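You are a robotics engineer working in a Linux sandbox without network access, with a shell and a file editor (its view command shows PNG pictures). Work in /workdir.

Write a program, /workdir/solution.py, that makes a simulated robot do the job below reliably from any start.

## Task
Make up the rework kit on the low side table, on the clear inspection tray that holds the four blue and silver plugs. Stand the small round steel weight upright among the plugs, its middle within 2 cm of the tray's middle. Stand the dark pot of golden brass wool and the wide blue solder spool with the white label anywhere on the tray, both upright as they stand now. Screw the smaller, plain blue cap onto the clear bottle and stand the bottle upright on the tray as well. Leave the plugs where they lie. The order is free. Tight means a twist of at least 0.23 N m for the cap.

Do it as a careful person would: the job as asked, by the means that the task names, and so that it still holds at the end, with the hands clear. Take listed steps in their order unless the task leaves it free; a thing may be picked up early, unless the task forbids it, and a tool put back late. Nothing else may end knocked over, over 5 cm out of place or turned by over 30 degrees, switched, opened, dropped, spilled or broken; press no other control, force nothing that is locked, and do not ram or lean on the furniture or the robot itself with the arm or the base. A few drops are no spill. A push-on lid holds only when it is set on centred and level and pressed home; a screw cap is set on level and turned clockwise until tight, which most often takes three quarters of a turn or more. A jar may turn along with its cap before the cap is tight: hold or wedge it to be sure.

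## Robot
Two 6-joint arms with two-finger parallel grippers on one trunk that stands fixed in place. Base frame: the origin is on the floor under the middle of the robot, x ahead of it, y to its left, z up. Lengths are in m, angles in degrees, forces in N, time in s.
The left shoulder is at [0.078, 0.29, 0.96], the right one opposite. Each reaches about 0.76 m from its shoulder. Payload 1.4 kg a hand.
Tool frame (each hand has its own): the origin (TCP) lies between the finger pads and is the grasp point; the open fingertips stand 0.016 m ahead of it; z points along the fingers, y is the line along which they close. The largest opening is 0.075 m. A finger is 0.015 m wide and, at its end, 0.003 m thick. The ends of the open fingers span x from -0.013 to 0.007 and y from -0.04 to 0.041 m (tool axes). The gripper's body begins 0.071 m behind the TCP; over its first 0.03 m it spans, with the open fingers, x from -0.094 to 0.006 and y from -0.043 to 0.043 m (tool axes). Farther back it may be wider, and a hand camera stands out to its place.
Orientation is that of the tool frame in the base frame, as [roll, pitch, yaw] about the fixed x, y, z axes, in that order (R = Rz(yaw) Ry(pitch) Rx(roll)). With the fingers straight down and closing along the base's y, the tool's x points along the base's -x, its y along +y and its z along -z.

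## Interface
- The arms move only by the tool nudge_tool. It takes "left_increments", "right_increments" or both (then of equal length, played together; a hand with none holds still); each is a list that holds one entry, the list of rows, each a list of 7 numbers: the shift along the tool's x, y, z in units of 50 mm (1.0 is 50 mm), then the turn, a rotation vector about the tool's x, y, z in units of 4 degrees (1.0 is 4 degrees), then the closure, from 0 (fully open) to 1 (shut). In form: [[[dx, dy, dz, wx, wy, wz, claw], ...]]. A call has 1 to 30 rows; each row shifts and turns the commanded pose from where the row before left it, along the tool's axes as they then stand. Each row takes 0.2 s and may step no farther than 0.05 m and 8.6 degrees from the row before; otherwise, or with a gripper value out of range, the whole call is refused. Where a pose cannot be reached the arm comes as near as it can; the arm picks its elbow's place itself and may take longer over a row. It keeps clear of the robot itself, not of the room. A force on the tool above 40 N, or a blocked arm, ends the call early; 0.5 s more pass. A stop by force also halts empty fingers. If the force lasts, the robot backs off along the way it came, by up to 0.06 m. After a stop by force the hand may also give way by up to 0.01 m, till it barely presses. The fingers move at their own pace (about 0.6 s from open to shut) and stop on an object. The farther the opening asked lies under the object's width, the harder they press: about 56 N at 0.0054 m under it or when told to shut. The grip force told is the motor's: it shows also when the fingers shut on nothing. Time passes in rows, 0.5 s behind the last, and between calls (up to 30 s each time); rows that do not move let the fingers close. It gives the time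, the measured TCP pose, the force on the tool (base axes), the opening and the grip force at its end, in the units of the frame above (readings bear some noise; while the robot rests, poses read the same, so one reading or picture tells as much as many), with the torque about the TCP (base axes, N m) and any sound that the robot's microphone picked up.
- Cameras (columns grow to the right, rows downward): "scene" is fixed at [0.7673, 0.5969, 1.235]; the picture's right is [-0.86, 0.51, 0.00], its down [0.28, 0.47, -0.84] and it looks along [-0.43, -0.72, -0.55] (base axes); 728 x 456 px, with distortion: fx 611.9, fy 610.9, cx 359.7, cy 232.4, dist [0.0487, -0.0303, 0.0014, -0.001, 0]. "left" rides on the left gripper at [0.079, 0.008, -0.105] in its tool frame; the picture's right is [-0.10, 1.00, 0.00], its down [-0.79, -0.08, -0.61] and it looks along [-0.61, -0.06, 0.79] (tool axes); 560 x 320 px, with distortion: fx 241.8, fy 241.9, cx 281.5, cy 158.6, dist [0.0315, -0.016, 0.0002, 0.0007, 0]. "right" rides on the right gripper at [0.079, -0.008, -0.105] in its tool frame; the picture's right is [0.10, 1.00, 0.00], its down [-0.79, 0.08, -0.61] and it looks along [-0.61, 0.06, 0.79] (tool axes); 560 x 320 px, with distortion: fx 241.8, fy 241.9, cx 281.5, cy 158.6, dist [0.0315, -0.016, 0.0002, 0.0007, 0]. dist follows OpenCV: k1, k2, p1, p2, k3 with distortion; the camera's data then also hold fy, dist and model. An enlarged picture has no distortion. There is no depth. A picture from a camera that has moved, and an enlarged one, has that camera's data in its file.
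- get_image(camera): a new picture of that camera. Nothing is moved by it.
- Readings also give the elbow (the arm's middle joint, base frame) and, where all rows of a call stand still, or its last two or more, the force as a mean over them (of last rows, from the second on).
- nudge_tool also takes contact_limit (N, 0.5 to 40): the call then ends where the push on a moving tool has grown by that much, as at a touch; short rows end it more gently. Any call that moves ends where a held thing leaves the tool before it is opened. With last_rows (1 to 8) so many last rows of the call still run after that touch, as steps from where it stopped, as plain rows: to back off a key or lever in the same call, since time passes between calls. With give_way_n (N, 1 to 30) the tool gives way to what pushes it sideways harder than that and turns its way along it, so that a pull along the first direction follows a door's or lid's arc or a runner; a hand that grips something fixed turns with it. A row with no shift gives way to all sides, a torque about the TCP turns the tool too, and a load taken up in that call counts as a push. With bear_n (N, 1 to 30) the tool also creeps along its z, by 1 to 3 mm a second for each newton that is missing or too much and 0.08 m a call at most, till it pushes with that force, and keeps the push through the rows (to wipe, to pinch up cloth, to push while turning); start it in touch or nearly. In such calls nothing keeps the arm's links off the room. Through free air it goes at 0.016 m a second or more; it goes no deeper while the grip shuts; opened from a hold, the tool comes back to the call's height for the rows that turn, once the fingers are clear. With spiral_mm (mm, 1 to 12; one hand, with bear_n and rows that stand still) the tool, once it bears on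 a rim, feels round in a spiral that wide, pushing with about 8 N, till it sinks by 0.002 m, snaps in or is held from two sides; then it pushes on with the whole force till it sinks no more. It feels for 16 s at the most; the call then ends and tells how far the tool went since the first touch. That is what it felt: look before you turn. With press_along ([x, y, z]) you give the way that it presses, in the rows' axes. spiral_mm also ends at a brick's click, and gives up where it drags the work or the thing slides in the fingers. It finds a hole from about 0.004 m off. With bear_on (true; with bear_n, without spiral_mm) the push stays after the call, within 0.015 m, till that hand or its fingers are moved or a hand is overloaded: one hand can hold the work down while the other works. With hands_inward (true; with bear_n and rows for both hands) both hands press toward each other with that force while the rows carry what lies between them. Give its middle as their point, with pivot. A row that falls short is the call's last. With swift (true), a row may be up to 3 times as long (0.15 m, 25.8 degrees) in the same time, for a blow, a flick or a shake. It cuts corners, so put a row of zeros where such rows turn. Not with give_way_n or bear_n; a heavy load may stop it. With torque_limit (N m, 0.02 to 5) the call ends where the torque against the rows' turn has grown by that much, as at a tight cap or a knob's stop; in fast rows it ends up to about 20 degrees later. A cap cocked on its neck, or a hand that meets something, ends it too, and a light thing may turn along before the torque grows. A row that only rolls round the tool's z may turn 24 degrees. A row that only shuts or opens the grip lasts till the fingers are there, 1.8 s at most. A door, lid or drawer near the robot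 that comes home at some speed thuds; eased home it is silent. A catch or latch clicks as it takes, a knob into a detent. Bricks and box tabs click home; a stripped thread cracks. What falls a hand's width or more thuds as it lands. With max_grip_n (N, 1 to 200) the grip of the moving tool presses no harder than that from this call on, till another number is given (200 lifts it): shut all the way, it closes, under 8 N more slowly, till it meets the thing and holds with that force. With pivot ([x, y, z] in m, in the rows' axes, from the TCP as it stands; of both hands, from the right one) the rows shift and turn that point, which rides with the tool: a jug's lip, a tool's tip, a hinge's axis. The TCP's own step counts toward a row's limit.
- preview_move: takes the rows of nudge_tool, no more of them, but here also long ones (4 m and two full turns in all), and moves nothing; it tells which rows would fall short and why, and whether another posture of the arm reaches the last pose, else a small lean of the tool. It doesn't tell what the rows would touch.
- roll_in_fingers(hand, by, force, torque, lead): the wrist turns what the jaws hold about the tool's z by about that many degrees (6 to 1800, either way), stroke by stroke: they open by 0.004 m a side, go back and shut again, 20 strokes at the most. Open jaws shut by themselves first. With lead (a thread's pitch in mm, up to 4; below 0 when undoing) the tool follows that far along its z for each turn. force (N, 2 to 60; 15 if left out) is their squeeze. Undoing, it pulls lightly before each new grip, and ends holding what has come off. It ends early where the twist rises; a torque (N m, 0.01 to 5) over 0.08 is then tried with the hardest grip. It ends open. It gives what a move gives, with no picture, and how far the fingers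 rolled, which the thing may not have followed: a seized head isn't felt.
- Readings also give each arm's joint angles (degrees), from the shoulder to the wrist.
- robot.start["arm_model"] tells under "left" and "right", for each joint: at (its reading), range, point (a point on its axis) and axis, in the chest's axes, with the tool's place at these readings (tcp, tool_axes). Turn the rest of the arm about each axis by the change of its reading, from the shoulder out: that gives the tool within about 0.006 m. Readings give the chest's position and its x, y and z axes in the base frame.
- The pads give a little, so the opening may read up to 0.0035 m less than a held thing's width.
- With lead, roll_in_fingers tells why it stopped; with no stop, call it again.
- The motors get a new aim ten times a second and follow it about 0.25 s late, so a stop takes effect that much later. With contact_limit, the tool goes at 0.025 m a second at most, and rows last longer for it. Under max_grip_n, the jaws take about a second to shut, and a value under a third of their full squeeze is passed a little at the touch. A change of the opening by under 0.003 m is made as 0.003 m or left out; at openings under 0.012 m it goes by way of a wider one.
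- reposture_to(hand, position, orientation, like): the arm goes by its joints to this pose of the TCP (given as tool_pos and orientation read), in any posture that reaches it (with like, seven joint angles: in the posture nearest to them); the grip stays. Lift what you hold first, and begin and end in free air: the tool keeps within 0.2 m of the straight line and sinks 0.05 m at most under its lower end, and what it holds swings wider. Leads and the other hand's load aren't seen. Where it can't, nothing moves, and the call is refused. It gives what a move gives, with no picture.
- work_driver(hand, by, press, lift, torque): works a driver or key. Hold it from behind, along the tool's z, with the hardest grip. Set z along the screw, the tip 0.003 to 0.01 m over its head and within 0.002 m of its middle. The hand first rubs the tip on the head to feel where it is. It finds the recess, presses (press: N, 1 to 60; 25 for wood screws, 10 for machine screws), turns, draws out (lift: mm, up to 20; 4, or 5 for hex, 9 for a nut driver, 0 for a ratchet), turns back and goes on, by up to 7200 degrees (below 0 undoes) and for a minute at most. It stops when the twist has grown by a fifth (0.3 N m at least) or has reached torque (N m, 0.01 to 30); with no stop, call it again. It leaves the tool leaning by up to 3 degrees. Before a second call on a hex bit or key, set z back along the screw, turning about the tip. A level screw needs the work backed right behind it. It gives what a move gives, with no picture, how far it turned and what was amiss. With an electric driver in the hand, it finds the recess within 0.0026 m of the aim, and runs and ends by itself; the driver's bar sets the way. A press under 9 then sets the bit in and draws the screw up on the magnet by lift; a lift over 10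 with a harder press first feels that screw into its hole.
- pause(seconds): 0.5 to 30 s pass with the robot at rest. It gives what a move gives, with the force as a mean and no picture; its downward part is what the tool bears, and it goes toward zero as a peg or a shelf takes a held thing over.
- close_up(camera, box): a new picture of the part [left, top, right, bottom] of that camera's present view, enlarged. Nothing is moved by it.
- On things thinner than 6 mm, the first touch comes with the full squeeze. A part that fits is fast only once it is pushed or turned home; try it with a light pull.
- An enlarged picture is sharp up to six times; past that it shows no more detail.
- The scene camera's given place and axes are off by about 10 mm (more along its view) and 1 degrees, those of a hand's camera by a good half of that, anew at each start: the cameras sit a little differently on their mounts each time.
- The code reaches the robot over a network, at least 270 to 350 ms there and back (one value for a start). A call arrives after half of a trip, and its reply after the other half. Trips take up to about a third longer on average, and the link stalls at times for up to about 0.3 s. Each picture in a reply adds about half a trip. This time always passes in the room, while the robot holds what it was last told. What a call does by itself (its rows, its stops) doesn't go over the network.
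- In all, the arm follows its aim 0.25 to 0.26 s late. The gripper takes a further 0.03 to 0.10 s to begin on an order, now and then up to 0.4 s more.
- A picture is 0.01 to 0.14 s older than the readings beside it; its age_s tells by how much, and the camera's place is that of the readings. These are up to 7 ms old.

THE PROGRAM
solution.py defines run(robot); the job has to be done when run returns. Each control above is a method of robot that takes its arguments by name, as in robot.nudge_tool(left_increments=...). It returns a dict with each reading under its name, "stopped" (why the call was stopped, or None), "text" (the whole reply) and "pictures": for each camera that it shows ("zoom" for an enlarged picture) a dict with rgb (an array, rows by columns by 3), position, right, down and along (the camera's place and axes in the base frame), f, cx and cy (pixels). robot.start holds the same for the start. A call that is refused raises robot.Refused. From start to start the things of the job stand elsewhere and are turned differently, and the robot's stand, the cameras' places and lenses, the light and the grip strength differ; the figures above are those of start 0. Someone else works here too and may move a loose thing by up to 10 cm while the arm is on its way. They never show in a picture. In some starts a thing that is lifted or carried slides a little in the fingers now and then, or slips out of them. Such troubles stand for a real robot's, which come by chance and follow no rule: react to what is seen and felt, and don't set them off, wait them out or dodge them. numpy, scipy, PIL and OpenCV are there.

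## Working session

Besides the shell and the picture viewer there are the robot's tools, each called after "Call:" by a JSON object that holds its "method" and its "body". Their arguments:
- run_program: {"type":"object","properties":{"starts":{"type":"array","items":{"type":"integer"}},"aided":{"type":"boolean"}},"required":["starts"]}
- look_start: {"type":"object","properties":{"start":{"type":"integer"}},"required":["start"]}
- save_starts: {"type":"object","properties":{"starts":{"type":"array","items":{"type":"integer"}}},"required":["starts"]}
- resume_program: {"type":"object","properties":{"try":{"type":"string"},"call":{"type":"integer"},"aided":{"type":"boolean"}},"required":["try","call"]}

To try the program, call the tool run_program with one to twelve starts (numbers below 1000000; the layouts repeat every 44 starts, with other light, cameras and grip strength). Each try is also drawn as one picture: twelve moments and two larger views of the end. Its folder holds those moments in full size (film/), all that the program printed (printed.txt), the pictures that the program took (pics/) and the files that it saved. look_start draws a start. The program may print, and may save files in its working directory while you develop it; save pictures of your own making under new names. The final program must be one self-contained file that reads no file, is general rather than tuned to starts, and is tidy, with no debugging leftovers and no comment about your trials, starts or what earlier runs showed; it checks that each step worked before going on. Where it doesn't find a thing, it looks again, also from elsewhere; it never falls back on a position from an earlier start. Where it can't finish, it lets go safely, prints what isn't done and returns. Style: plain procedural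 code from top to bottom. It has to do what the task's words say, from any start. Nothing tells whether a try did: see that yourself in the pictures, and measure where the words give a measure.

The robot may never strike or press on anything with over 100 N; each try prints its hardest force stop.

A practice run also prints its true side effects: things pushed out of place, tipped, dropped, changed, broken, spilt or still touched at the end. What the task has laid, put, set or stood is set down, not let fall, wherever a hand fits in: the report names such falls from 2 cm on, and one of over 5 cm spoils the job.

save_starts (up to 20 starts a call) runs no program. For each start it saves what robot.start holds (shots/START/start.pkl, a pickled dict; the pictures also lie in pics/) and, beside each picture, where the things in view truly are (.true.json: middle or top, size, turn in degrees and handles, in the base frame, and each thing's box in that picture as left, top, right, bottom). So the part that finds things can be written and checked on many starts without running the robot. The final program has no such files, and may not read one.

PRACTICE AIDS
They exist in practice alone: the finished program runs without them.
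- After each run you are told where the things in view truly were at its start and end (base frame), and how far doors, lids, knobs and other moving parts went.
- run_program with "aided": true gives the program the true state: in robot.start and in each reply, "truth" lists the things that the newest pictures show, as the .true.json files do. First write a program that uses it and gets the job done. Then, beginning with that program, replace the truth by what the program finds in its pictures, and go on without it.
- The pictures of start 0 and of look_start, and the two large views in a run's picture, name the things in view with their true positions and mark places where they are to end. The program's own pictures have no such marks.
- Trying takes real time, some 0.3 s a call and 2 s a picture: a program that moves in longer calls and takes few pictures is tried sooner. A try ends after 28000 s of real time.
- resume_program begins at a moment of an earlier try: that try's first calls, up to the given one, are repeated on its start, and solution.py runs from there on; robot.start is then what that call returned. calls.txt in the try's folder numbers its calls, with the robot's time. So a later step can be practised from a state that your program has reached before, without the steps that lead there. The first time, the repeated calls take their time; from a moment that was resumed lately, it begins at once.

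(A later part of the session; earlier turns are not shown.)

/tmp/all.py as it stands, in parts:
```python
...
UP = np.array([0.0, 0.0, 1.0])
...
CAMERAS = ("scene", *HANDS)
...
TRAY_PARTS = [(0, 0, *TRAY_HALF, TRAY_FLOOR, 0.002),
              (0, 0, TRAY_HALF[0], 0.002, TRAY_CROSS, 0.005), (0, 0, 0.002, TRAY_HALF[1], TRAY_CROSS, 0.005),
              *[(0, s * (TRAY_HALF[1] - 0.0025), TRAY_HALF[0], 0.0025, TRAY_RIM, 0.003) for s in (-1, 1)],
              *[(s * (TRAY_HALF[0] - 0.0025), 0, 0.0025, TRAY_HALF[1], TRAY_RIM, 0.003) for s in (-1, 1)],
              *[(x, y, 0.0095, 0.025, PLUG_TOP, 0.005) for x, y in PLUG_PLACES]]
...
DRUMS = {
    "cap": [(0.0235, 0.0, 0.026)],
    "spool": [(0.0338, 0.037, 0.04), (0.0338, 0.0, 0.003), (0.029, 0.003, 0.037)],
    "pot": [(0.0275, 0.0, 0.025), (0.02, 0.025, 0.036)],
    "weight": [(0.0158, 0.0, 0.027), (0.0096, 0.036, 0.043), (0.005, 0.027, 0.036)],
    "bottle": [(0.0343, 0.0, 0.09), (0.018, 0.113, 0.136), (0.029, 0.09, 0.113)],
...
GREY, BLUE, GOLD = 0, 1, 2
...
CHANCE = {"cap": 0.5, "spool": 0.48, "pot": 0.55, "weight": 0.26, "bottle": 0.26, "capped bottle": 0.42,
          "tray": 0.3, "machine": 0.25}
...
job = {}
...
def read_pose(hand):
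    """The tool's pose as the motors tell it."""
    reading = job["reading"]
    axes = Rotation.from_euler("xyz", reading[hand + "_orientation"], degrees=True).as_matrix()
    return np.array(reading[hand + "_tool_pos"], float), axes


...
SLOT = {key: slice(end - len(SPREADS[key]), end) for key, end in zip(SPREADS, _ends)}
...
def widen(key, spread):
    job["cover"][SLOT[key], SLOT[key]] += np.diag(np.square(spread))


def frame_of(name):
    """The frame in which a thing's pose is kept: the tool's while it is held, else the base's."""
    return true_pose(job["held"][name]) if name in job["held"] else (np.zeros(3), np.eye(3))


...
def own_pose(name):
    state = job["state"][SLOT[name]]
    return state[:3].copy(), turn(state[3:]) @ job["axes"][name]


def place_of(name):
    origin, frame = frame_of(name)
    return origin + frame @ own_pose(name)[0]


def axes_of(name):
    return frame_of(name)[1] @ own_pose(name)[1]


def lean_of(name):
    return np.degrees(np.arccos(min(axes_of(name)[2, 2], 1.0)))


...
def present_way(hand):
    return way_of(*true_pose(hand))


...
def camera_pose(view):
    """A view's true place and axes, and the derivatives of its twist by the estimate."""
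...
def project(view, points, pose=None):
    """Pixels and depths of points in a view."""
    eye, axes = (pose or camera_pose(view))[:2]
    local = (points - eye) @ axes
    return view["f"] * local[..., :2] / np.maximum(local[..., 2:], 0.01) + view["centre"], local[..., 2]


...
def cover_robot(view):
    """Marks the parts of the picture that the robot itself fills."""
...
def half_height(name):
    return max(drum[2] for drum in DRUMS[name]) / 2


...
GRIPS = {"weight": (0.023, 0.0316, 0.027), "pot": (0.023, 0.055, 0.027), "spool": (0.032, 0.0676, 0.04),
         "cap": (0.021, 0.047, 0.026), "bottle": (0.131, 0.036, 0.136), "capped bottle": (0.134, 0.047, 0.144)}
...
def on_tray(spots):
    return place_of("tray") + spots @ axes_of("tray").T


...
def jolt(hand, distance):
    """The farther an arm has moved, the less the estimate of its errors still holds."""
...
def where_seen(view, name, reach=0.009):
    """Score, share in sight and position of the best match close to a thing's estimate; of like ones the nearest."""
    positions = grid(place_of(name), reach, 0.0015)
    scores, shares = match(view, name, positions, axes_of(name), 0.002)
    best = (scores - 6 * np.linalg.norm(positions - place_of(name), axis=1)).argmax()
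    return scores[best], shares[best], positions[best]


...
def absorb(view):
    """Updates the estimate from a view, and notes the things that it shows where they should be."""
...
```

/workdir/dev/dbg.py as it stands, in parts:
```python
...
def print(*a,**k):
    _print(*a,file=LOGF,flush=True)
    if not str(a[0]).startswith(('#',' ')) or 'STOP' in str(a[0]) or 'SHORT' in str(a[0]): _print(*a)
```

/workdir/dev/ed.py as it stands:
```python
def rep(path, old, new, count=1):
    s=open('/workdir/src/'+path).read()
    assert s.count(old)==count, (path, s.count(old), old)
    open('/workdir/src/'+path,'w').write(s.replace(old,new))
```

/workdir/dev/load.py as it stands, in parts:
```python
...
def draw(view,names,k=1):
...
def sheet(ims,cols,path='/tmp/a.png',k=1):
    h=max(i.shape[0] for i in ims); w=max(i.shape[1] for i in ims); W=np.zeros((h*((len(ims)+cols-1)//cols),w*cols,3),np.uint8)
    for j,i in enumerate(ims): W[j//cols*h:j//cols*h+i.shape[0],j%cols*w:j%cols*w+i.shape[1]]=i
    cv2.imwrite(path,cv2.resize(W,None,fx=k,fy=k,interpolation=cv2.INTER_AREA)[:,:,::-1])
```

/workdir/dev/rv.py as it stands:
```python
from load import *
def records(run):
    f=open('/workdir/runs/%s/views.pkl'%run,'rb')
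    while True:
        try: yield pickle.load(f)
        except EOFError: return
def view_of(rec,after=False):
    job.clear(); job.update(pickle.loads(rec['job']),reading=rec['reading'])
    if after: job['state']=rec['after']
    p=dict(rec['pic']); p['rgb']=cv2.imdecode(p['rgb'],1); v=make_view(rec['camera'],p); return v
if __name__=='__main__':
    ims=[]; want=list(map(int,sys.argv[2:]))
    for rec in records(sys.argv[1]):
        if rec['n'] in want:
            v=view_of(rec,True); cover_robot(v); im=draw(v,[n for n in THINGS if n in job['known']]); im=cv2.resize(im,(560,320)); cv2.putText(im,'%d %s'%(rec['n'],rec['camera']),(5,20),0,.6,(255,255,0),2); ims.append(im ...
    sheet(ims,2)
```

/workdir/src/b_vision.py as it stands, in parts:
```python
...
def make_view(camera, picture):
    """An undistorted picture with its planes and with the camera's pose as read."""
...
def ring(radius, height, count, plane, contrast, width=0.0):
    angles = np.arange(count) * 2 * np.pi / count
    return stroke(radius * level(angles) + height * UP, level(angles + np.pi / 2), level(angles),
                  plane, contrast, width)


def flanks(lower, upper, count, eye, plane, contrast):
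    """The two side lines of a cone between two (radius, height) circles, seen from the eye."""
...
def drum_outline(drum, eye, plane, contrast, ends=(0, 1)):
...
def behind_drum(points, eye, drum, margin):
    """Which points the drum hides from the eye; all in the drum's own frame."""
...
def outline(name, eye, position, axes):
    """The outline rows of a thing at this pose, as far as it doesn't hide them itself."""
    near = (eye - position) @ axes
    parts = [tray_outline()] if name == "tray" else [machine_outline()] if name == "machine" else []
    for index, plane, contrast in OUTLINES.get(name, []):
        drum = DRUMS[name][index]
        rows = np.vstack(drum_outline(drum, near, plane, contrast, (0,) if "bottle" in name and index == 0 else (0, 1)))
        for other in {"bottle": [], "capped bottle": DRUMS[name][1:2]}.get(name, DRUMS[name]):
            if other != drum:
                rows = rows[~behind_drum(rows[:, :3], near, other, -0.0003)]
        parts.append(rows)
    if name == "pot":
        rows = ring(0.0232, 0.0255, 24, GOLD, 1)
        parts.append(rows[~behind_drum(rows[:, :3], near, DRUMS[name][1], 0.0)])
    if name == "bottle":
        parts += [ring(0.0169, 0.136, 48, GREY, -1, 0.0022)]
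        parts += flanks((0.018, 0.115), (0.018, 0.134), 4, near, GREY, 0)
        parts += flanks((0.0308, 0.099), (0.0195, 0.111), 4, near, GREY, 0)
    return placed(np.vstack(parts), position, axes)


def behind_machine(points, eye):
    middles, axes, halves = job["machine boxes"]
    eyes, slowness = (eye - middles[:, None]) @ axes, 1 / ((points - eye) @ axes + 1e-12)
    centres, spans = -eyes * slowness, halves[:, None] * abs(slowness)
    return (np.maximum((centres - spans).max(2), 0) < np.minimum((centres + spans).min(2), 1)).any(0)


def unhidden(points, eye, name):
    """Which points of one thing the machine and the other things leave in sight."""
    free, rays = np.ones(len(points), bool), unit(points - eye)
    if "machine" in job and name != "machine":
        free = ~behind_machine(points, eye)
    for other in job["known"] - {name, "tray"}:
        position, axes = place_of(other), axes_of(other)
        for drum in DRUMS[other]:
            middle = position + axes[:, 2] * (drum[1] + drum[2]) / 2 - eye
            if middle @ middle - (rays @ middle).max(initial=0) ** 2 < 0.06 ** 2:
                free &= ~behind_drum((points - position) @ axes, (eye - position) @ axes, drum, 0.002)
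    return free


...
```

```bash
cd /workdir/dev && cat > h2.py <<'E'
from rv import *
R=pickle.load(open('/tmp/held.pkl','rb'))
def relerr(name,T):
    n=name.split()[-1]; c=place_of(name)+axes_of(name)[:,2]*{'pot':.0185,'weight':.022,'spool':.02,'cap':.013,'bottle':.068}[n]
    ref='bottle' if name=='cap' and 'bottle' in job['known'] and c[2]>.76 else 'tray'
    if ref not in job['known'] or ref not in T: return np.full(3,np.nan)
    off=(place_of(ref)-np.array(T[ref]['centre']))*[1,1,0]
    return (c-np.array(T[n]['centre'])-off)*1e3
if __name__=='__main__':
    rows=[]
    for i,rec in enumerate(R):
        for name,hand in rec['held'].items():
            if hand!=rec['camera']: continue
            v=view_of(rec); job.setdefault('aligned',set(CAMERAS)); T=rec['truth']
            if name.split()[-1] not in T: continue
            b=relerr(name,T); job['state']=rec['after']; a=relerr(name,T); cover_robot(v); s,sh,p=where_seen(v,name)
            rows.append((rec['run'],rec['n'],name,present_way(hand)[4],s,sh,b,a,rec['n']-T[name.split()[-1]]['n'],i))
    pickle.dump(rows,open('/tmp/h2.pkl','wb'))
    for name in DRUMS:
        r=[x for x in rows if x[2]==name]; ex=np.array([x[4]-CHANCE[name]*min(x[5]/.6,1) for x in r]); e=np.array([np.linalg.norm(x[7]) for x in r if x[8]==0])
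        print(name,len(r),'excess pct',np.percentile(ex,[2,10,25,50,90]),'unseen',(ex<0).mean().round(2),'err',len(e),np.nanpercentile(e,[50,90,98,100]) if len(e) else '')
E
export OMP_NUM_THREADS=1 OPENBLAS_NUM_THREADS=1; time python h2.py
```

```text
cap 164 excess pct [0.16 0.29 0.33 0.36 0.4 ] unseen 0.0 err 134 [1.2  2.71 4.74 8.82]
spool 236 excess pct [0.14 0.31 0.35 0.38 0.41] unseen 0.01 err 181 [ 2.62  4.87  7.1  10.59]
pot 240 excess pct [-0.2  -0.09 -0.    0.21  0.34] unseen 0.26 err 192 [ 2.72  5.72 15.92 24.66]
weight 235 excess pct [-0.14  0.02  0.1   0.18  0.29] unseen 0.06 err 197 [ 3.43  7.13 10.53 54.96]
bottle 136 excess pct [0.05 0.23 0.25 0.28 0.51] unseen 0.0 err 128 [ 3.98  7.45 14.5  16.22]
capped bottle 228 excess pct [-0.08  0.06  0.09  0.14  0.3 ] unseen 0.05 err 159 [ 4.12  7.87 16.37 75.77]
real	0m31.583s
user	0m31.394s
sys	0m0.180s
```

```bash
cd /workdir/dev && cat > h3.py <<'E'
import pickle,numpy as np,sys
np.set_printoptions(linewidth=200,suppress=True,precision=0)
rows=pickle.load(open('/tmp/h2.pkl','rb'))
for x in rows:
    if x[8]==0 and np.linalg.norm(x[7])>float(sys.argv[1]): print(x[0],x[1],x[2],'tilt %.0f score %.2f/%.1f'%x[3:6],x[6],x[7])
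r=[x for x in rows if x[2]=='pot']
for lo,hi in((-50,20),(20,35),(35,43),(43,48),(48,53),(53,90)):
    s=[x[4] for x in r if lo<=x[3]<hi]
    if s: print(lo,hi,len(s),['%.2f'%v for v in np.percentile(s,[5,25,50,75,95])])
E
python h3.py 9
```

```text
030_start21 218 capped bottle tilt 47 score 0.50/0.4 [-55.  45.  27.] [-55.  45.  27.]
030_start21 220 capped bottle tilt 47 score 0.49/0.4 [-54.  43.  13.] [-53.  43.  13.]
030_start3 146 bottle tilt 40 score 0.48/0.5 [-9.  6. -1.] [-8.  5.  0.]
030_start3 148 bottle tilt 41 score 0.45/0.4 [-8.  6. -1.] [-8.  6. -0.]
030_start3 150 bottle tilt 40 score 0.44/0.4 [-7.  5.  0.] [-7.  6. -0.]
030_start38 121 spool tilt 62 score 0.83/0.7 [ 9. -4. -1.] [10. -3. -0.]
030_start4 27 weight tilt 63 score 0.47/0.7 [8. 1. 0.] [11.  3. -2.]
030_start4 29 weight tilt 62 score 0.13/0.7 [ 6. -0. -8.] [ 6. -0. -8.]
030_start4 31 weight tilt 64 score 0.26/0.7 [ 9.  2. -6.] [ 8.  2. -6.]
030_start4 261 capped bottle tilt 81 score 0.31/0.3 [ 1.  9. -6.] [ 1.  9. -6.]
030_start4 263 capped bottle tilt 81 score 0.30/0.3 [ 1.  7. -6.] [ 1.  7. -6.]
030_start7 27 weight tilt 41 score 0.50/0.8 [ 8. -0. -5.] [ 8. -2. -4.]
030_start7 29 weight tilt 43 score 0.53/0.8 [ 8. -1. -4.] [ 9. -1. -3.]
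030_start7 127 bottle tilt 60 score 0.45/0.4 [ 11. -12.  -1.] [ 11. -12.  -1.]
030_start7 129 bottle tilt 63 score 0.56/0.5 [ 10. -11.  -0.] [ 10. -11.  -0.]
030_start7 131 bottle tilt 63 score 0.45/0.4 [ 11. -12.   0.] [11. -9.  2.]
030_start7 331 capped bottle tilt 74 score 0.35/0.3 [13. 13. -0.] [13. 13. -0.]
030_start7 333 capped bottle tilt 74 score 0.34/0.3 [11. 13.  0.] [11. 13.  0.]
033_start7 124 bottle tilt 61 score 0.49/0.4 [11. -9.  2.] [11. -9.  2.]
033_start7 126 bottle tilt 64 score 0.47/0.5 [10. -8.  3.] [10. -8.  3.]
033_start7 128 bottle tilt 64 score 0.44/0.4 [ 9. -8.  3.] [ 9. -8.  3.]
033_start7 293 capped bottle tilt 73 score 0.16/0.3 [  2.   0. -13.] [  2.   0. -13.]
033_start7 295 capped bottle tilt 73 score 0.15/0.4 [  2.   1. -13.] [  2.   1. -13.]
038_start103 37 weight tilt 50 score 0.22/0.7 [ -2.   1. -10.] [ -1.   0. -10.]
038_start103 39 weight tilt 49 score -0.01/0.7 [ -0.  -4. -10.] [ -1.  -2. -10.]
038_start103 41 weight tilt 49 score 0.13/0.8 [ -1.  -1. -10.] [ -1.  -1. -10.]
039_start115 70 weight tilt 49 score 0.05/0.7 [ -3.   7. -15.] [ -3.   7. -15.]
039_start115 89 weight tilt 57 score 0.08/0.8 [ 33. -16.  41.] [ 33. -16.  41.]
039_start117 31 weight tilt 51 score 0.34/0.6 [ 7. -8. -1.] [ 9. -8. -0.]
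039_start117 290 capped bottle tilt 53 score 0.23/0.4 [14. -1.  2.] [14. -1.  2.]
039_start117 292 capped bottle tilt 54 score 0.21/0.4 [14. -2.  2.] [14. -2.  2.]
043_start130 63 pot tilt 49 score 0.77/0.6 [ 8. -6. -4.] [ 7. -7. -3.]
043_start130 65 pot tilt 49 score 0.81/0.6 [ 8. -6. -3.] [ 8. -8. -2.]
043_start164 68 pot tilt 57 score 0.67/0.6 [2. 0. 4.] [  8. -11.   7.]
043_start164 77 pot tilt 59 score 0.54/0.6 [  9. -12.   8.] [  9. -13.   8.]
043_start164 79 pot tilt 58 score 0.60/0.7 [  8. -15.   8.] [ 10. -18.   9.]
043_start164 88 pot tilt 59 score 0.55/0.7 [ 11. -15.   9.] [ 13. -18.  10.]
043_start164 90 pot tilt 58 score 0.68/0.7 [ 12. -18.   7.] [ 13. -19.   8.]
-50 20 15 ['0.77', '0.84', '0.87', '0.91', '0.93']
20 35 48 ['0.72', '0.83', '0.85', '0.87', '0.89']
35 43 51 ['0.63', '0.72', '0.77', '0.82', '0.88']
43 48 15 ['0.63', '0.69', '0.76', '0.78', '0.82']
48 53 49 ['0.43', '0.64', '0.75', '0.81', '0.85']
53 90 62 ['0.33', '0.46', '0.48', '0.54', '0.65']
```

```bash
cd /workdir/dev && cat > h4.py <<'E'
from rv import *
R=pickle.load(open('/tmp/held.pkl','rb')); rows=pickle.load(open('/tmp/h2.pkl','rb'))
def crop(rec,name,after=True,k=3,marks=True):
    v=view_of(rec,after); cover_robot(v); im=draw(v,[name] if marks else [],k); c=project(v,place_of(name)+axes_of(name)[:,2]*half_height(name))[0]; r=.048*v['f']/np.linalg.norm(place_of(name)-camera_pose(v)[0])
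    M=np.array([[160/(r*k),0,160-c[0]*160/r],[0,160/(r*k),120-c[1]*160/r]]); return cv2.warpAffine(im,M,(320,240),flags=cv2.INTER_AREA)
if __name__=='__main__':
    name=sys.argv[1]; lo,hi=map(float,sys.argv[2:4]); r=[x for x in rows if x[2]==name and lo<=x[3]<hi]; r=r[::max(1,len(r)//16)][:16]; ims=[]
    for x in r:
        im=crop(R[x[-1]],name); cv2.putText(im,'%s %d t%.0f %.2f'%(x[0].replace('_start','/'),x[1],x[3],x[4]),(3,14),0,.5,(255,255,0),1); ims.append(im)
    sheet(ims,4)
E
export OMP_NUM_THREADS=1 OPENBLAS_NUM_THREADS=1; python h4.py pot 49 90
```

```text
(no output)
```

View /tmp/a.png

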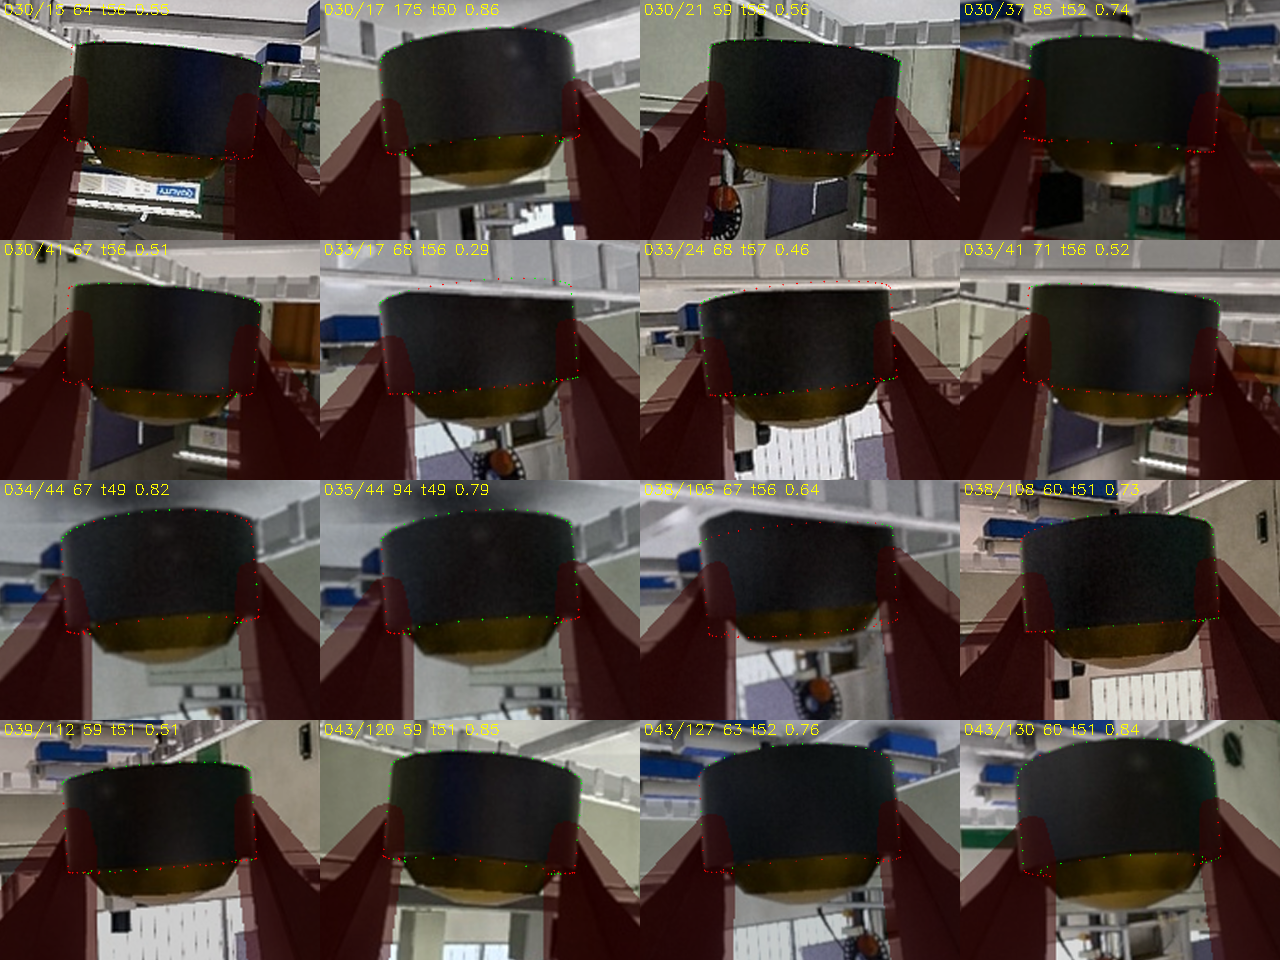

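```bash
cd /workdir/dev && cat > h5.py <<'E'
from h4 import *
name=sys.argv[1]
r=[x for x in rows if x[2]==name and x[8]==0]
r.sort(key=lambda x:x[4]-CHANCE[name]*min(x[5]/.6,1)); ims=[]
for x in r[:16]:
    im=crop(R[x[-1]],name); cv2.putText(im,'%s %d t%.0f %.2f %s'%(x[0].replace('_start','/'),x[1],x[3],x[4],x[7].round().astype(int)),(3,14),0,.45,(255,255,0),1); ims.append(im)
sheet(ims,4)
E
export OMP_NUM_THREADS=1 OPENBLAS_NUM_THREADS=1; python h5.py weight
```

```text
(no output)
```

View /tmp/a.png

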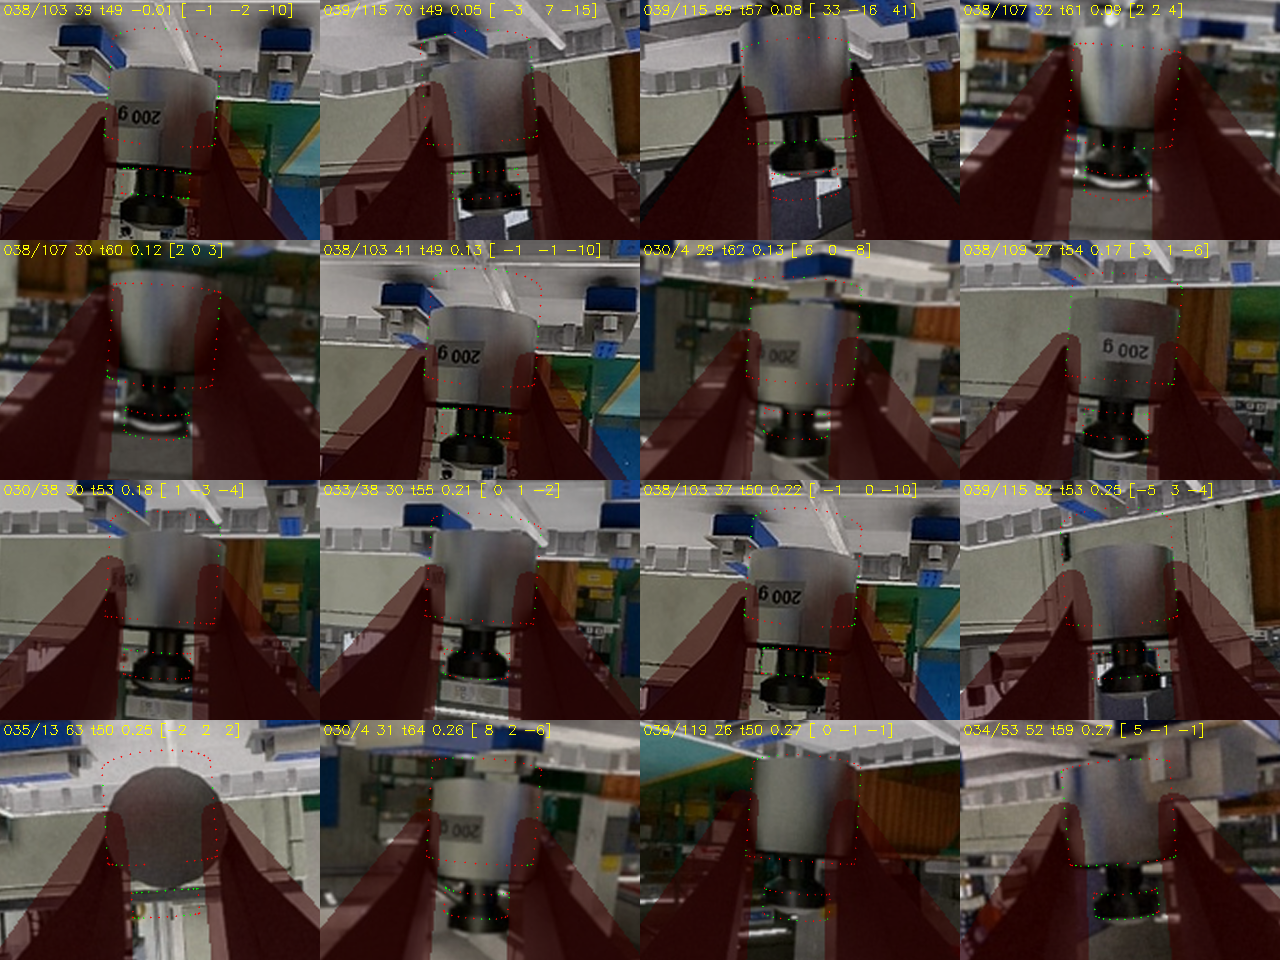

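```bash
cd /workdir/dev && cat > h6.py <<'E'
from h2 import *
carries=[]
for i,rec in enumerate(R):
    key=(rec['run'],tuple(rec['held'].items()))
    if carries and carries[-1][0]==key and rec['n']-R[carries[-1][1][-1]]['n']<15: carries[-1][1].append(i)
    else: carries.append((key,[i]))
def err(rec,after,T=None):
    job.clear(); job.update(pickle.loads(rec['job']),reading=rec['reading'])
    if after: job['state']=rec['after']
    name=list(rec['held'])[0]; T=T or rec['truth']; t=T.get(name.split()[-1])
    if not t: return np.full(3,np.nan),np.nan,np.nan
    return relerr(name,T),lean_of(name),t['tilt']
if __name__=='__main__':
    pickle.dump(carries,open('/tmp/carries.pkl','wb'))
    S={}
    for (run,held),idx in carries:
        name,hand=held[0]
        if len(idx)<3: continue
        T=R[idx[2]]['truth']; t=T.get(name.split()[-1])
        if not t or t['n']<R[idx[0]]['n']: continue
        b=err(R[idx[0]],False,T); a=err(R[idx[2]],True,T)
        S.setdefault(name,[]).append((np.linalg.norm(b[0]),np.linalg.norm(a[0]),abs(b[1]-b[2]),abs(a[1]-a[2])))
        if max(S[name][-1][:2])>7 or max(S[name][-1][2:])>6: print(run,R[idx[0]]['n'],name,'tilt %.0f'%present_way(hand)[4],'before',b[0].round(),'lean %.0f true %.0f'%b[1:],'after',a[0].round(),'lean %.0f'%a[1])
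    for n,s in S.items(): print(n,len(s),np.nanpercentile(s,[50,90,98],axis=0).T.round(1).tolist())
E
export OMP_NUM_THREADS=1 OPENBLAS_NUM_THREADS=1; python h6.py
```

```text
030_start15 252 capped bottle tilt 81 before [ 3. -1. -8.] lean 3 true 3 after [ 2. -1. -4.] lean 3
030_start17 23 weight tilt 52 before [ -1.  -1. -12.] lean 1 true 0 after [ 5. -3. -3.] lean 1
030_start17 211 bottle tilt 30 before [5. 8. 2.] lean 2 true 2 after [4. 3. 3.] lean 1
030_start17 386 capped bottle tilt 46 before [ 6.  3. -2.] lean 0 true 0 after [3. 1. 3.] lean 1
030_start20 25 weight tilt 57 before [-1.  4. -7.] lean 1 true 2 after [ 7. -0. -1.] lean 1
030_start20 61 pot tilt 56 before [-0. -5. -7.] lean 1 true 1 after [-1.  1.  0.] lean 1
030_start20 131 bottle tilt 1 before [-2.  7.  1.] lean 1 true 2 after [-1.  5.  2.] lean 1
030_start21 214 capped bottle tilt 46 before [-53.  42.  40.] lean 0 true 0 after [-52.  43.  39.] lean 1
030_start21 263 bottle tilt 39 before [3. 7. 1.] lean 1 true 1 after [4. 4. 3.] lean 4
030_start21 412 capped bottle tilt 79 before [ 4.  1. -7.] lean 2 true 2 after [-1. -4. -1.] lean 2
030_start3 144 bottle tilt 40 before [-9.  5.  2.] lean 1 true 1 after [-8.  5.  0.] lean 0
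030_start3 334 capped bottle tilt 54 before [7. 7. 9.] lean 2 true 4 after [3. 1. 3.] lean 2
030_start38 26 weight tilt 56 before [ 7.  2. -1.] lean 1 true 3 after [ 1. -1.  0.] lean 3
030_start39 24 weight tilt 55 before [ 4. -8. -3.] lean 1 true 1 after [ 2. -2. -1.] lean 2
030_start4 25 weight tilt 63 before [8. 1. 0.] lean 6 true 6 after [11.  3. -2.] lean 6
030_start4 257 capped bottle tilt 81 before [-1.  4. -7.] lean 3 true 4 after [-0.  6. -5.] lean 3
030_start41 96 spool tilt 39 before [ 2. -2.  9.] lean 1 true 3 after [ 1. -1. -0.] lean 3
030_start7 23 weight tilt 40 before [  4.   1. -10.] lean 1 true 1 after [ 9. -2. -4.] lean 2
030_start7 125 bottle tilt 60 before [  9. -10.   2.] lean 2 true 2 after [ 11. -12.  -1.] lean 4
030_start7 327 capped bottle tilt 71 before [  5.  12. -15.] lean 3 true 2 after [ 9. 13. -5.] lean 3
033_start13 147 bottle tilt 30 before [-1.  7.  3.] lean 1 true 1 after [0. 5. 1.] lean 4
033_start16 89 spool tilt 55 before [ 4. -6.  0.] lean 2 true 2 after [ 1. -0.  0.] lean 2
033_start17 23 weight tilt 51 before [ -0.  -1. -11.] lean 1 true 0 after [ 5. -3. -3.] lean 1
033_start17 58 pot tilt 57 before [ 3. -0. -7.] lean 0 true 1 after [ 3. -4. -2.] lean 1
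033_start21 316 capped bottle tilt 81 before [ 5.  1. -7.] lean 3 true 3 after [-2. -4. -1.] lean 4
033_start24 27 weight tilt 50 before [ 4.  5. -4.] lean 2 true 2 after [ 4.  0. -2.] lean 2
033_start24 162 cap tilt 54 before [-19. -48.  -0.] lean 2 true 2 after [-17. -52.   8.] lean 3
033_start38 24 weight tilt 55 before [ 7. -2. -3.] lean 1 true 2 after [-1. -0. -3.] lean 1
033_start38 278 capped bottle tilt 83 before [ 6.  3. -1.] lean 2 true 2 after [ 5. -1.  3.] lean 2
033_start39 26 weight tilt 56 before [ 3. -8. -3.] lean 1 true 1 after [ 2. -1. -2.] lean 1
033_start5 69 pot tilt 39 before [2. 8. 7.] lean 1 true 2 after [1. 2. 1.] lean 1
033_start5 151 bottle tilt 29 before [-5.  4.  2.] lean 1 true 1 after [-4.  3.  2.] lean 1
033_start7 24 weight tilt 40 before [ 3.  1. -9.] lean 1 true 1 after [ 4. -2. -2.] lean 1
033_start7 122 bottle tilt 61 before [  8. -11.   1.] lean 2 true 2 after [11. -9.  2.] lean 4
033_start7 289 capped bottle tilt 71 before [11.  6. -2.] lean 2 true 2 after [ 4. -2. -7.] lean 3
034_start13 128 bottle tilt 14 before [-0.  7.  4.] lean 1 true 1 after [0. 3. 1.] lean 2
034_start45 256 capped bottle tilt 51 before [ 4.  4. -4.] lean 3 true 3 after [ 6.  3. -3.] lean 3
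034_start46 24 weight tilt 46 before [ 5. -4. -3.] lean 1 true 2 after [ 2. -1. -1.] lean 1
034_start46 259 capped bottle tilt 55 before [ 5. -1. -5.] lean 2 true 3 after [ 3.  1. -3.] lean 3
034_start49 58 pot tilt 39 before [0. 9. 5.] lean 0 true 2 after [0. 2. 0.] lean 1
034_start49 127 bottle tilt 46 before [-4.  5.  3.] lean 1 true 1 after [-3.  3.  1.] lean 1
034_start50 301 capped bottle tilt 80 before [ 1.  5. -7.] lean 3 true 3 after [-3. -0. -1.] lean 4
034_start52 23 weight tilt 45 before [ 6. -2.  5.] lean 1 true 2 after [ 1. -1.  0.] lean 2
034_start52 90 spool tilt 49 before [6. 1. 3.] lean 1 true 1 after [1. 1. 1.] lean 1
034_start53 46 weight tilt 59 before [ -1.   2. -11.] lean 2 true 3 after [ 4. -2. -1.] lean 2
034_start53 111 spool tilt 55 before [ 4. -6.  2.] lean 1 true 1 after [ 2. -1.  0.] lean 1
034_start53 270 capped bottle tilt 72 before [ -2.   6. -12.] lean 4 true 4 after [ 1. -6. -1.] lean 4
034_start54 23 weight tilt 55 before [ 4.  3. -2.] lean 1 true 1 after [ 7. -2. -2.] lean 4
034_start62 92 spool tilt 39 before [ 3. -2.  6.] lean 1 true 1 after [-2. -3.  1.] lean 1
035_start13 59 weight tilt 49 before [-2.  4.  3.] lean 1 true 92 after [-2.  1.  2.] lean 1
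035_start13 94 pot tilt 30 before [ 5.  2. -5.] lean 1 true 2 after [ 3. -1.  0.] lean 1
035_start62 153 bottle tilt 30 before [-7.  3.  2.] lean 0 true 0 after [-7.  3. -0.] lean 1
035_start62 219 cap tilt 51 before [-6.  5.  4.] lean 0 true 1 after [-7.  5. -0.] lean 1
035_start62 360 capped bottle tilt 30 before [ 2.  7. -2.] lean 1 true 1 after [-1.  4. -1.] lean 2
038_start101 123 bottle tilt 14 before [-0.  7.  2.] lean 1 true 2 after [-0.  3.  2.] lean 2
038_start103 35 weight tilt 50 before [-1. -0. -3.] lean 1 true 1 after [ -1.   0. -10.] lean 1
038_start103 265 capped bottle tilt 79 before [-0.  1. -7.] lean 3 true 4 after [ 1. -1. -6.] lean 4
038_start104 25 weight tilt 54 before [ 4. -2.  5.] lean 2 true 1 after [ 1. -0.  0.] lean 0
038_start105 23 weight tilt 51 before [ 1.  1. -8.] lean 1 true 0 after [ 4. -0. -3.] lean 2
038_start105 144 bottle tilt 30 before [ 4.  6. -0.] lean 1 true 1 after [5. 3. 0.] lean 2
038_start106 128 bottle tilt 40 before [-9.  1.  2.] lean 1 true 1 after [-5.  4.  1.] lean 1
038_start107 26 weight tilt 57 before [-1. -7. -7.] lean 1 true 3 after [-1. -2. -1.] lean 0
038_start107 62 pot tilt 56 before [ 2. -5. -6.] lean 1 true 1 after [ 4. -1. -0.] lean 0
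038_start107 272 capped bottle tilt 79 before [ -3.   4. -12.] lean 4 true 3 after [-3. -6. -7.] lean 4
038_start108 59 pot tilt 51 before [ 6.  5. -4.] lean 1 true 1 after [ 4.  2. -1.] lean 1
038_start109 25 weight tilt 54 before [ 6. -1.  0.] lean 2 true 3 after [ 3.  1. -6.] lean 2
038_start109 323 capped bottle tilt 81 before [ 5.  2. -2.] lean 3 true 4 after [ 7. -1.  0.] lean 3
039_start115 66 weight tilt 51 before [8. 2. 2.] lean 1 true 1 after [ 1.  2. -3.] lean 1
039_start115 122 pot tilt 40 before [6. 1. 3.] lean 1 true 1 after [ 3. -1.  1.] lean 1
039_start116 59 pot tilt 55 before [ 7.  3. -2.] lean 0 true 0 after [ 3.  1. -0.] lean 1
039_start117 25 weight tilt 50 before [ 6. -6. -1.] lean 1 true 1 after [ 5. -7. -2.] lean 1
039_start117 93 spool tilt 46 before [8. 3. 1.] lean 1 true 1 after [7. 3. 0.] lean 1
039_start117 286 capped bottle tilt 49 before [ 8. -2. -8.] lean 3 true 3 after [11. -4. -3.] lean 4
039_start119 24 weight tilt 50 before [ 3. -1. -7.] lean 2 true 1 after [ 0. -1. -1.] lean 1
039_start119 57 pot tilt 40 before [-3.  3. -7.] lean 1 true 1 after [-2. -2.  0.] lean 1
039_start119 90 spool tilt 51 before [ 9.  2. -1.] lean 0 true 1 after [ 4. -2. -1.] lean 0
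039_start119 290 capped bottle tilt 65 before [-4.  7. -6.] lean 3 true 2 after [-4. -0. -3.] lean 3
039_start121 247 capped bottle tilt 79 before [ 3.  2. -5.] lean 3 true 4 after [-0. -4. -6.] lean 3
039_start123 128 bottle tilt 40 before [ 6. -2.  2.] lean 1 true 1 after [ 6. -2.  3.] lean 1
043_start120 246 capped bottle tilt 84 before [ 1.  2. -8.] lean 4 true 4 after [ 1. -1.  1.] lean 4
043_start124 24 weight tilt 46 before [ 2. -6. -6.] lean 1 true 1 after [ 6. -4. -3.] lean 1
043_start124 58 pot tilt 30 before [ 6. -1. -5.] lean 0 true 1 after [ 4. -1.  1.] lean 1
043_start124 321 capped bottle tilt 51 before [ 6. -2. -5.] lean 1 true 1 after [ 3. -3. -2.] lean 1
043_start126 338 capped bottle tilt 81 before [ 5.  2. -5.] lean 1 true 0 after [ 5. -2.  2.] lean 1
043_start127 26 weight tilt 55 before [ 2. -6. -5.] lean 1 true 2 after [ 3. -1. -2.] lean 2
043_start128 59 pot tilt 46 before [ 7.  2. -0.] lean 0 true 0 after [ 4. -2.  0.] lean 1
043_start129 424 capped bottle tilt 79 before [ 1.  4. -8.] lean 3 true 3 after [ 1. -3. -6.] lean 3
043_start130 59 pot tilt 51 before [ 9. -2. -7.] lean 1 true 2 after [ 7. -6. -2.] lean 2
043_start130 95 spool tilt 38 before [6. 2. 7.] lean 1 true 1 after [3. 1. 1.] lean 1
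043_start130 301 capped bottle tilt 79 before [ 3.  5. -5.] lean 1 true 1 after [-3. -1. -4.] lean 1
043_start152 60 pot tilt 51 before [ 6.  2. -4.] lean 1 true 1 after [ 3. -0. -0.] lean 2
043_start152 289 capped bottle tilt 79 before [ 4.  6. -1.] lean 3 true 3 after [3. 3. 3.] lean 3
043_start164 294 capped bottle tilt 81 before [-3.  3. -7.] lean 4 true 4 after [1. 0. 2.] lean 4
043_start252 23 weight tilt 55 before [ 2. -7. -5.] lean 1 true 1 after [ 5. -4. -1.] lean 2
043_start252 57 pot tilt 49 before [ 7. -3. -2.] lean 1 true 2 after [ 6. -2. -0.] lean 1
weight 77 [[5.8, 8.9, 11.4], [2.7, 6.8, 10.3], [0.4, 1.0, 1.7], [0.5, 1.3, 3.2]]
pot 77 [[4.7, 8.3, 10.2], [2.4, 4.4, 6.3], [0.4, 0.8, 1.3], [0.4, 1.1, 1.3]]
spool 76 [[4.6, 6.9, 9.4], [2.4, 4.0, 4.9], [0.2, 0.7, 1.2], [0.4, 0.7, 0.9]]
cap 78 [[2.8, 4.5, 7.9], [1.2, 2.9, 6.0], [0.3, 0.7, 0.9], [0.6, 1.3, 2.0]]
capped bottle 74 [[6.1, 9.9, 16.8], [3.9, 7.0, 14.4], [0.3, 0.7, 1.2], [0.5, 1.3, 1.5]]
bottle 45 [[5.6, 8.8, 13.6], [3.7, 7.0, 14.7], [0.3, 0.7, 1.6], [0.5, 1.6, 2.5]]
```

```bash
cd /workdir/dev && cat > h7.py <<'E'
from h2 import *
carries=pickle.load(open('/tmp/carries.pkl','rb'))
def own(rec,after):
    job.clear(); job.update(pickle.loads(rec['job']),reading=rec['reading'])
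    if after: job['state']=rec['after']
    name=list(rec['held'])[0]; p,A=own_pose(name); return (p+A[:,2]*GRIPS[name][0])*1e3,np.degrees(np.arctan2(-A[0,2],-A[2,2]))
S={}
for (run,held),idx in carries:
    name,hand=held[0]
    if len(idx)<3: continue
    p0,t0=own(R[idx[0]],False); L=[own(R[i],True) for i in idx[2:]]; d=np.array([np.r_[p-p0,t-t0] for p,t in L])
    S.setdefault(name,[]).append(np.linalg.norm(d[0,:3]))
    if np.linalg.norm(d[:,:3],axis=1).max()>5.5 or abs(d[:,3]).max()>6: print(run,R[idx[0]]['n'],name,'tilt %.0f'%t0,'grip',p0.round(),' '.join(str(x.round().astype(int)) for x in d[:6]))
for n,s in S.items(): print(n,len(s),np.percentile(s,[50,75,90,98]).round(1))
E
export OMP_NUM_THREADS=1 OPENBLAS_NUM_THREADS=1; python h7.py
```

```text
030_start17 386 capped bottle tilt 46 grip [-0. -0. -0.] [-4  0 -4  0] [-4  0 -4  0] [-4  0 -4  0]
030_start20 25 weight tilt 56 grip [3. 0. 1.] [2 0 6 1] [2 0 6 0] [2 0 6 0]
030_start38 26 weight tilt 56 grip [ 0.  0. -0.] [ 4  0 -4 -3] [ 4  0 -4 -3] [ 4  0 -4 -3]
030_start41 96 spool tilt 39 grip [0. 0. 1.] [ 7 -1  6 -3] [ 6  0  6 -3] [ 6  0  6 -3]
030_start7 125 bottle tilt 61 grip [ 1. -0.  2.] [-1  0  5  2] [-4 -1  5  2] [-4 -1  4  2]
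030_start7 327 capped bottle tilt 72 grip [3. 0. 0.] [-7  1  2  2] [-7  1  2  2] [-7  1  2  2]
033_start38 24 weight tilt 56 grip [ 1. -0.  2.] [ 7  0 -7 -2] [ 7  0 -7 -2] [ 7  0 -7 -2]
033_start7 122 bottle tilt 61 grip [ 2. -0.  2.] [-4  1  5  3] [-4  1  5  3] [-4  1  5  3]
034_start53 79 pot tilt 56 grip [5. 0. 3.] [-2  0 -5  1] [-2  0 -5  1] [-3 -1 -5  0]
034_start53 270 capped bottle tilt 72 grip [4. 0. 1.] [-3  0  5  1] [-3  0  4  1] [-3  0  4  1]
035_start13 186 bottle tilt 15 grip [ 0.  0. -1.] [-8 -1  0  5] [-8 -1  0  5] [-9 -1  1  5]
038_start103 35 weight tilt 51 grip [ 2. -0. -0.] [ 8  0  4 -2] [ 8  0  4 -2] [ 8  0  4 -2]
038_start104 25 weight tilt 56 grip [-0. -0. -1.] [ 8  0  0 -2] [ 8  0  0 -2] [ 8  0  0 -3]
038_start105 61 pot tilt 56 grip [ 2.  0. -2.] [-1  0 -1  0] [ 0  0 -1  0] [-4 -1 -3  2] [-4 -1 -3  2] [-1 -1 -3  7] [-1 -1 -3  7]
038_start106 128 bottle tilt 40 grip [-1.  0. -2.] [-5  0  3  1] [-5  0  3  1] [-5  0  3  1]
038_start109 25 weight tilt 56 grip [2. 0. 0.] [6 0 0 0] [ 5  0 -4  1] [ 5  0 -4  1]
038_start109 323 capped bottle tilt 80 grip [-2.  0. -1.] [-2  0  5  1] [-2  0  5  2] [-2  0  5  2]
038_start110 311 capped bottle tilt 30 grip [ 0.  0. -0.] [-3 -2 -6  0] [-2 -2 -6  0] [-2 -2 -6  0]
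039_start115 66 weight tilt 53 grip [1. 0. 1.] [ 1  0 -3 -2] [ 1  0 -3 -2] [ 1  0 -3 -2] [ 4  0 -6 -3] [ 5  0 -5 -3] [ 5  0 -5 -3]
039_start117 286 capped bottle tilt 51 grip [2. 0. 1.] [-6  0  1  2] [-6  0  1  2] [-6  0  1  2]
043_start127 134 bottle tilt 46 grip [-1. -0. -1.] [-4  0 -1  1] [-6  0 -2  2] [-6  0 -2  2]
043_start130 95 spool tilt 40 grip [ 1. -0.  0.] [ 3  0  2 -3] [ 3  0  2 -3] [ 3  0  2 -3] [ 3  0  3 -4] [ 6  0  5 -4] [ 6  0  7 -5]
043_start164 58 pot tilt 51 grip [-2.  0. -0.] [0 0 0 0] [0 0 0 0] [0 0 0 0] [0 0 0 0] [-5  0 -2  6] [-14   0   8   7]
weight 77 [1.9 3.6 4.9 8.4]
pot 77 [1.3 2.1 3.  4.3]
spool 76 [0.9 1.3 1.9 3.6]
cap 78 [1.3 1.8 2.5 4. ]
capped bottle 74 [1.6 3.  4.7 6.3]
bottle 45 [2.  2.9 4.5 7.1]
```

```bash
cd /workdir/dev && python - <<'E'
from ed import rep
rep('b_vision.py','''        drum = DRUMS[name][index]
        rows = np.vstack(drum_outline(drum, near, plane, contrast, (0,) if "bottle" in name and index == 0 else (0, 1)))
''','''        drum = DRUMS[name][index]
        has_top_edge = near[2] > drum[2] if name == "pot" else "bottle" not in name or index > 0
        rows = np.vstack(drum_outline(drum, near, plane, contrast, (0, 1) if has_top_edge else (0,)))
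''')
rep('b_vision.py','''        rows = ring(0.0232, 0.0255, 24, GOLD, 1)
        parts.append(rows[~behind_drum(rows[:, :3], near, DRUMS[name][1], 0.0)])
''','''        rows = ring(0.0232, 0.0255, 24, GOLD, 1)
        rows[rows[:, 6:9] @ near > 0, 8] = -1
        parts.append(rows[~behind_drum(rows[:, :3], near, DRUMS[name][1], 0.0)])
        if near[2] < 0.06:
            parts += flanks((0.0218, 0.0265), (0.017, 0.0325), 4, near, GOLD, 1)
''')
rep('b_vision.py','''def behind_machine(points, eye):
    middles, axes, halves = job["machine boxes"]
    eyes,''','''def behind_boxes(points, eye, middles, axes, halves):
    eyes,''')
rep('b_vision.py','''        free = ~behind_machine(points, eye)
''','''        free = ~behind_boxes(points, eye, *job["machine boxes"])
    if "tray" in job["known"] and name != "tray":
        x, y, a, b, top, _ = np.array(TRAY_PARTS[3:]).T
        middles = on_tray(np.column_stack([x, y, 0 * top]))
        free &= ~behind_boxes(points, eye, middles, axes_of("tray")[None], np.column_stack([a, b, top + 0.001]))
''')
E
cat > h8.py <<'E'
# replay carries: python h8.py mode slid part
import sys,os
if os.environ.get('OLD'):
    import glob; _g=glob.glob; glob.glob=lambda p,*a,**k:_g(p.replace('/workdir/src/','/workdir/bak/src_0515/'),*a,**k)
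from h2 import *
carries=pickle.load(open('/tmp/carries.pkl','rb'))
mode,slid,part=sys.argv[1],float(sys.argv[2]),int(sys.argv[3])
OLDS=np.array([0.003, 0.0005, 0.003, 0.005, 0.05, 0.005])
def slide(name,down_s,lev=0.001,swing=0.02):
    down,jaws=-UP@frame_of(name)[1],np.array([0,1.0,0])
    m=np.array([np.r_[down_s*down,0,0,0],np.r_[lev*np.cross(down,jaws),0,0,0],swing*np.r_[np.cross(jaws,own_pose(name)[0]),jaws]])
    job['cover'][SLOT[name],SLOT[name]]+=m.T@m
def mk(rec):
    job['reading']=rec['reading']; p=dict(rec['pic']); p['rgb']=cv2.imdecode(p['rgb'],1); return make_view(rec['camera'],p)
out=[]
for k,((run,held),idx) in enumerate(carries):
    name,hand=held[0]
    if len(idx)<4 or k%2!=part or (name not in('pot','weight') and k%4>1) or run in('035_start13','030_start21'): continue
    r0=R[idx[0]]; job.clear(); job.update(pickle.loads(r0['job']),reading=r0['reading']); job['aligned']=set(CAMERAS)
    if r0['camera']!='scene': continue
    job['cover'][SLOT[name],SLOT[name]]-=np.diag(OLDS**2)
    job['state'][SLOT[name]][:3]+=slid*1e-3*(UP@frame_of(name)[1])
    looks=0
    for look in range(2):
        if mode=='old': widen(name,OLDS*(1,3)[look])
        elif mode=='a': slide(name,(0.0015,0.006)[look])
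        elif mode=='b': slide(name,(0.003,0.006)[look])
        vs=[mk(R[i]) for i in idx[:3]]
        for v in vs: absorb(v)
        looks+=1
        if any(name in v['seen'] for v in vs): break
    T=R[idx[2]]['truth']; e1=relerr(name,T) if T.get(name.split()[-1],{}).get('n',0)>=r0['n'] else np.full(3,np.nan)
    last=read_pose(hand)[0]; rest=[i for i in idx[3:6] if name=='cap' or R[i]['camera']==hand][:3 if name=='cap' else 2]
    for i in rest:
        v=mk(R[i]); d=np.linalg.norm(read_pose(hand)[0]-last); last=read_pose(hand)[0]
        if d>1e-3: jolt(hand,d*1.3)
        absorb(v)
    T=R[rest[-1]]['truth']; e2=relerr(name,T) if T.get(name.split()[-1],{}).get('n',0)>=R[rest[-1]]['n']-(2 if name=='cap' else 0) else np.full(3,np.nan)
    out.append((run,r0['n'],name,looks,e1,e2,present_way(hand)[4]))
pickle.dump(out,open('/tmp/h8_%s%s_%g_%d.pkl'%(mode,os.environ.get('OLD',os.environ.get('TAG','')),slid,part),'wb'))
E
cat > h9.py <<'E'
import pickle,sys,numpy as np
np.set_printoptions(linewidth=200,suppress=True,precision=1)
for tag in sys.argv[1:]:
    O=sum((pickle.load(open('/tmp/h8_%s_%d.pkl'%(tag,p),'rb')) for p in(0,1)),[]); print(tag)
    for name in ('weight','pot','spool','cap','bottle','capped bottle'):
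        o=[x for x in O if x[2]==name]; e=np.array([x[5] if not np.isnan(x[5][0]) else x[4] for x in o]); e=e[~np.isnan(e[:,0])]
        print('  %-14s'%name,len(e),'2nd look',sum(x[3]>1 for x in o),'xy',np.percentile(np.hypot(e[:,0],e[:,1]),[50,90,97,100]),'|z|',np.percentile(abs(e[:,2]),[50,90,97,100]),'z mean %.1f'%e[:,2].mean())
E
export OMP_NUM_THREADS=1 OPENBLAS_NUM_THREADS=1; time ( (OLD=O python h8.py old 0 0; python h8.py a 0 0) & (OLD=O python h8.py old 0 1; python h8.py a 0 1); wait ); python h9.py oldO_0 a_0
```

```text
oldO_0
  weight         74 2nd look 0 xy [ 3.1  6.7  9.1 11.1] |z| [1.  2.9 3.9 9.3] z mean -1.1
  pot            75 2nd look 3 xy [ 2.8  5.8  9.6 17.4] |z| [0.5 1.7 2.5 4.9] z mean 0.2
  spool          38 2nd look 0 xy [3.  4.7 5.6 8.2] |z| [0.6 1.4 1.5 2. ] z mean -0.1
  cap            38 2nd look 0 xy [0.9 1.3 1.6 2.5] |z| [0.6 1.3 1.9 2. ] z mean -0.5
  bottle         24 2nd look 0 xy [ 3.8  8.6 13.4 15.4] |z| [1.2 2.  2.5 2.6] z mean 1.1
  capped bottle  38 2nd look 0 xy [3.9 6.4 7.4 9.1] |z| [1.4 5.4 6.7 8.1] z mean -1.5
a_0
  weight         74 2nd look 0 xy [ 3.4  6.5  8.1 12.3] |z| [0.9 2.5 3.8 8.8] z mean -1.0
  pot            75 2nd look 0 xy [ 2.8  6.1  7.  10.1] |z| [0.4 1.3 2.3 2.8] z mean -0.0
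  spool          38 2nd look 0 xy [2.9 4.6 5.7 7.4] |z| [0.6 1.4 1.5 1.9] z mean -0.1
  cap            38 2nd look 0 xy [0.9 1.3 1.4 2. ] |z| [0.6 1.3 1.9 2. ] z mean -0.5
  bottle         24 2nd look 0 xy [ 3.4  9.1 13.9 15.3] |z| [1.1 1.8 2.1 2.5] z mean 1.0
  capped bottle  38 2nd look 0 xy [3.8 6.5 7.3 8.8] |z| [1.4 5.9 7.8 8.2] z mean -1.7
real	5m42.130s
user	11m2.649s
sys	0m5.040s
```

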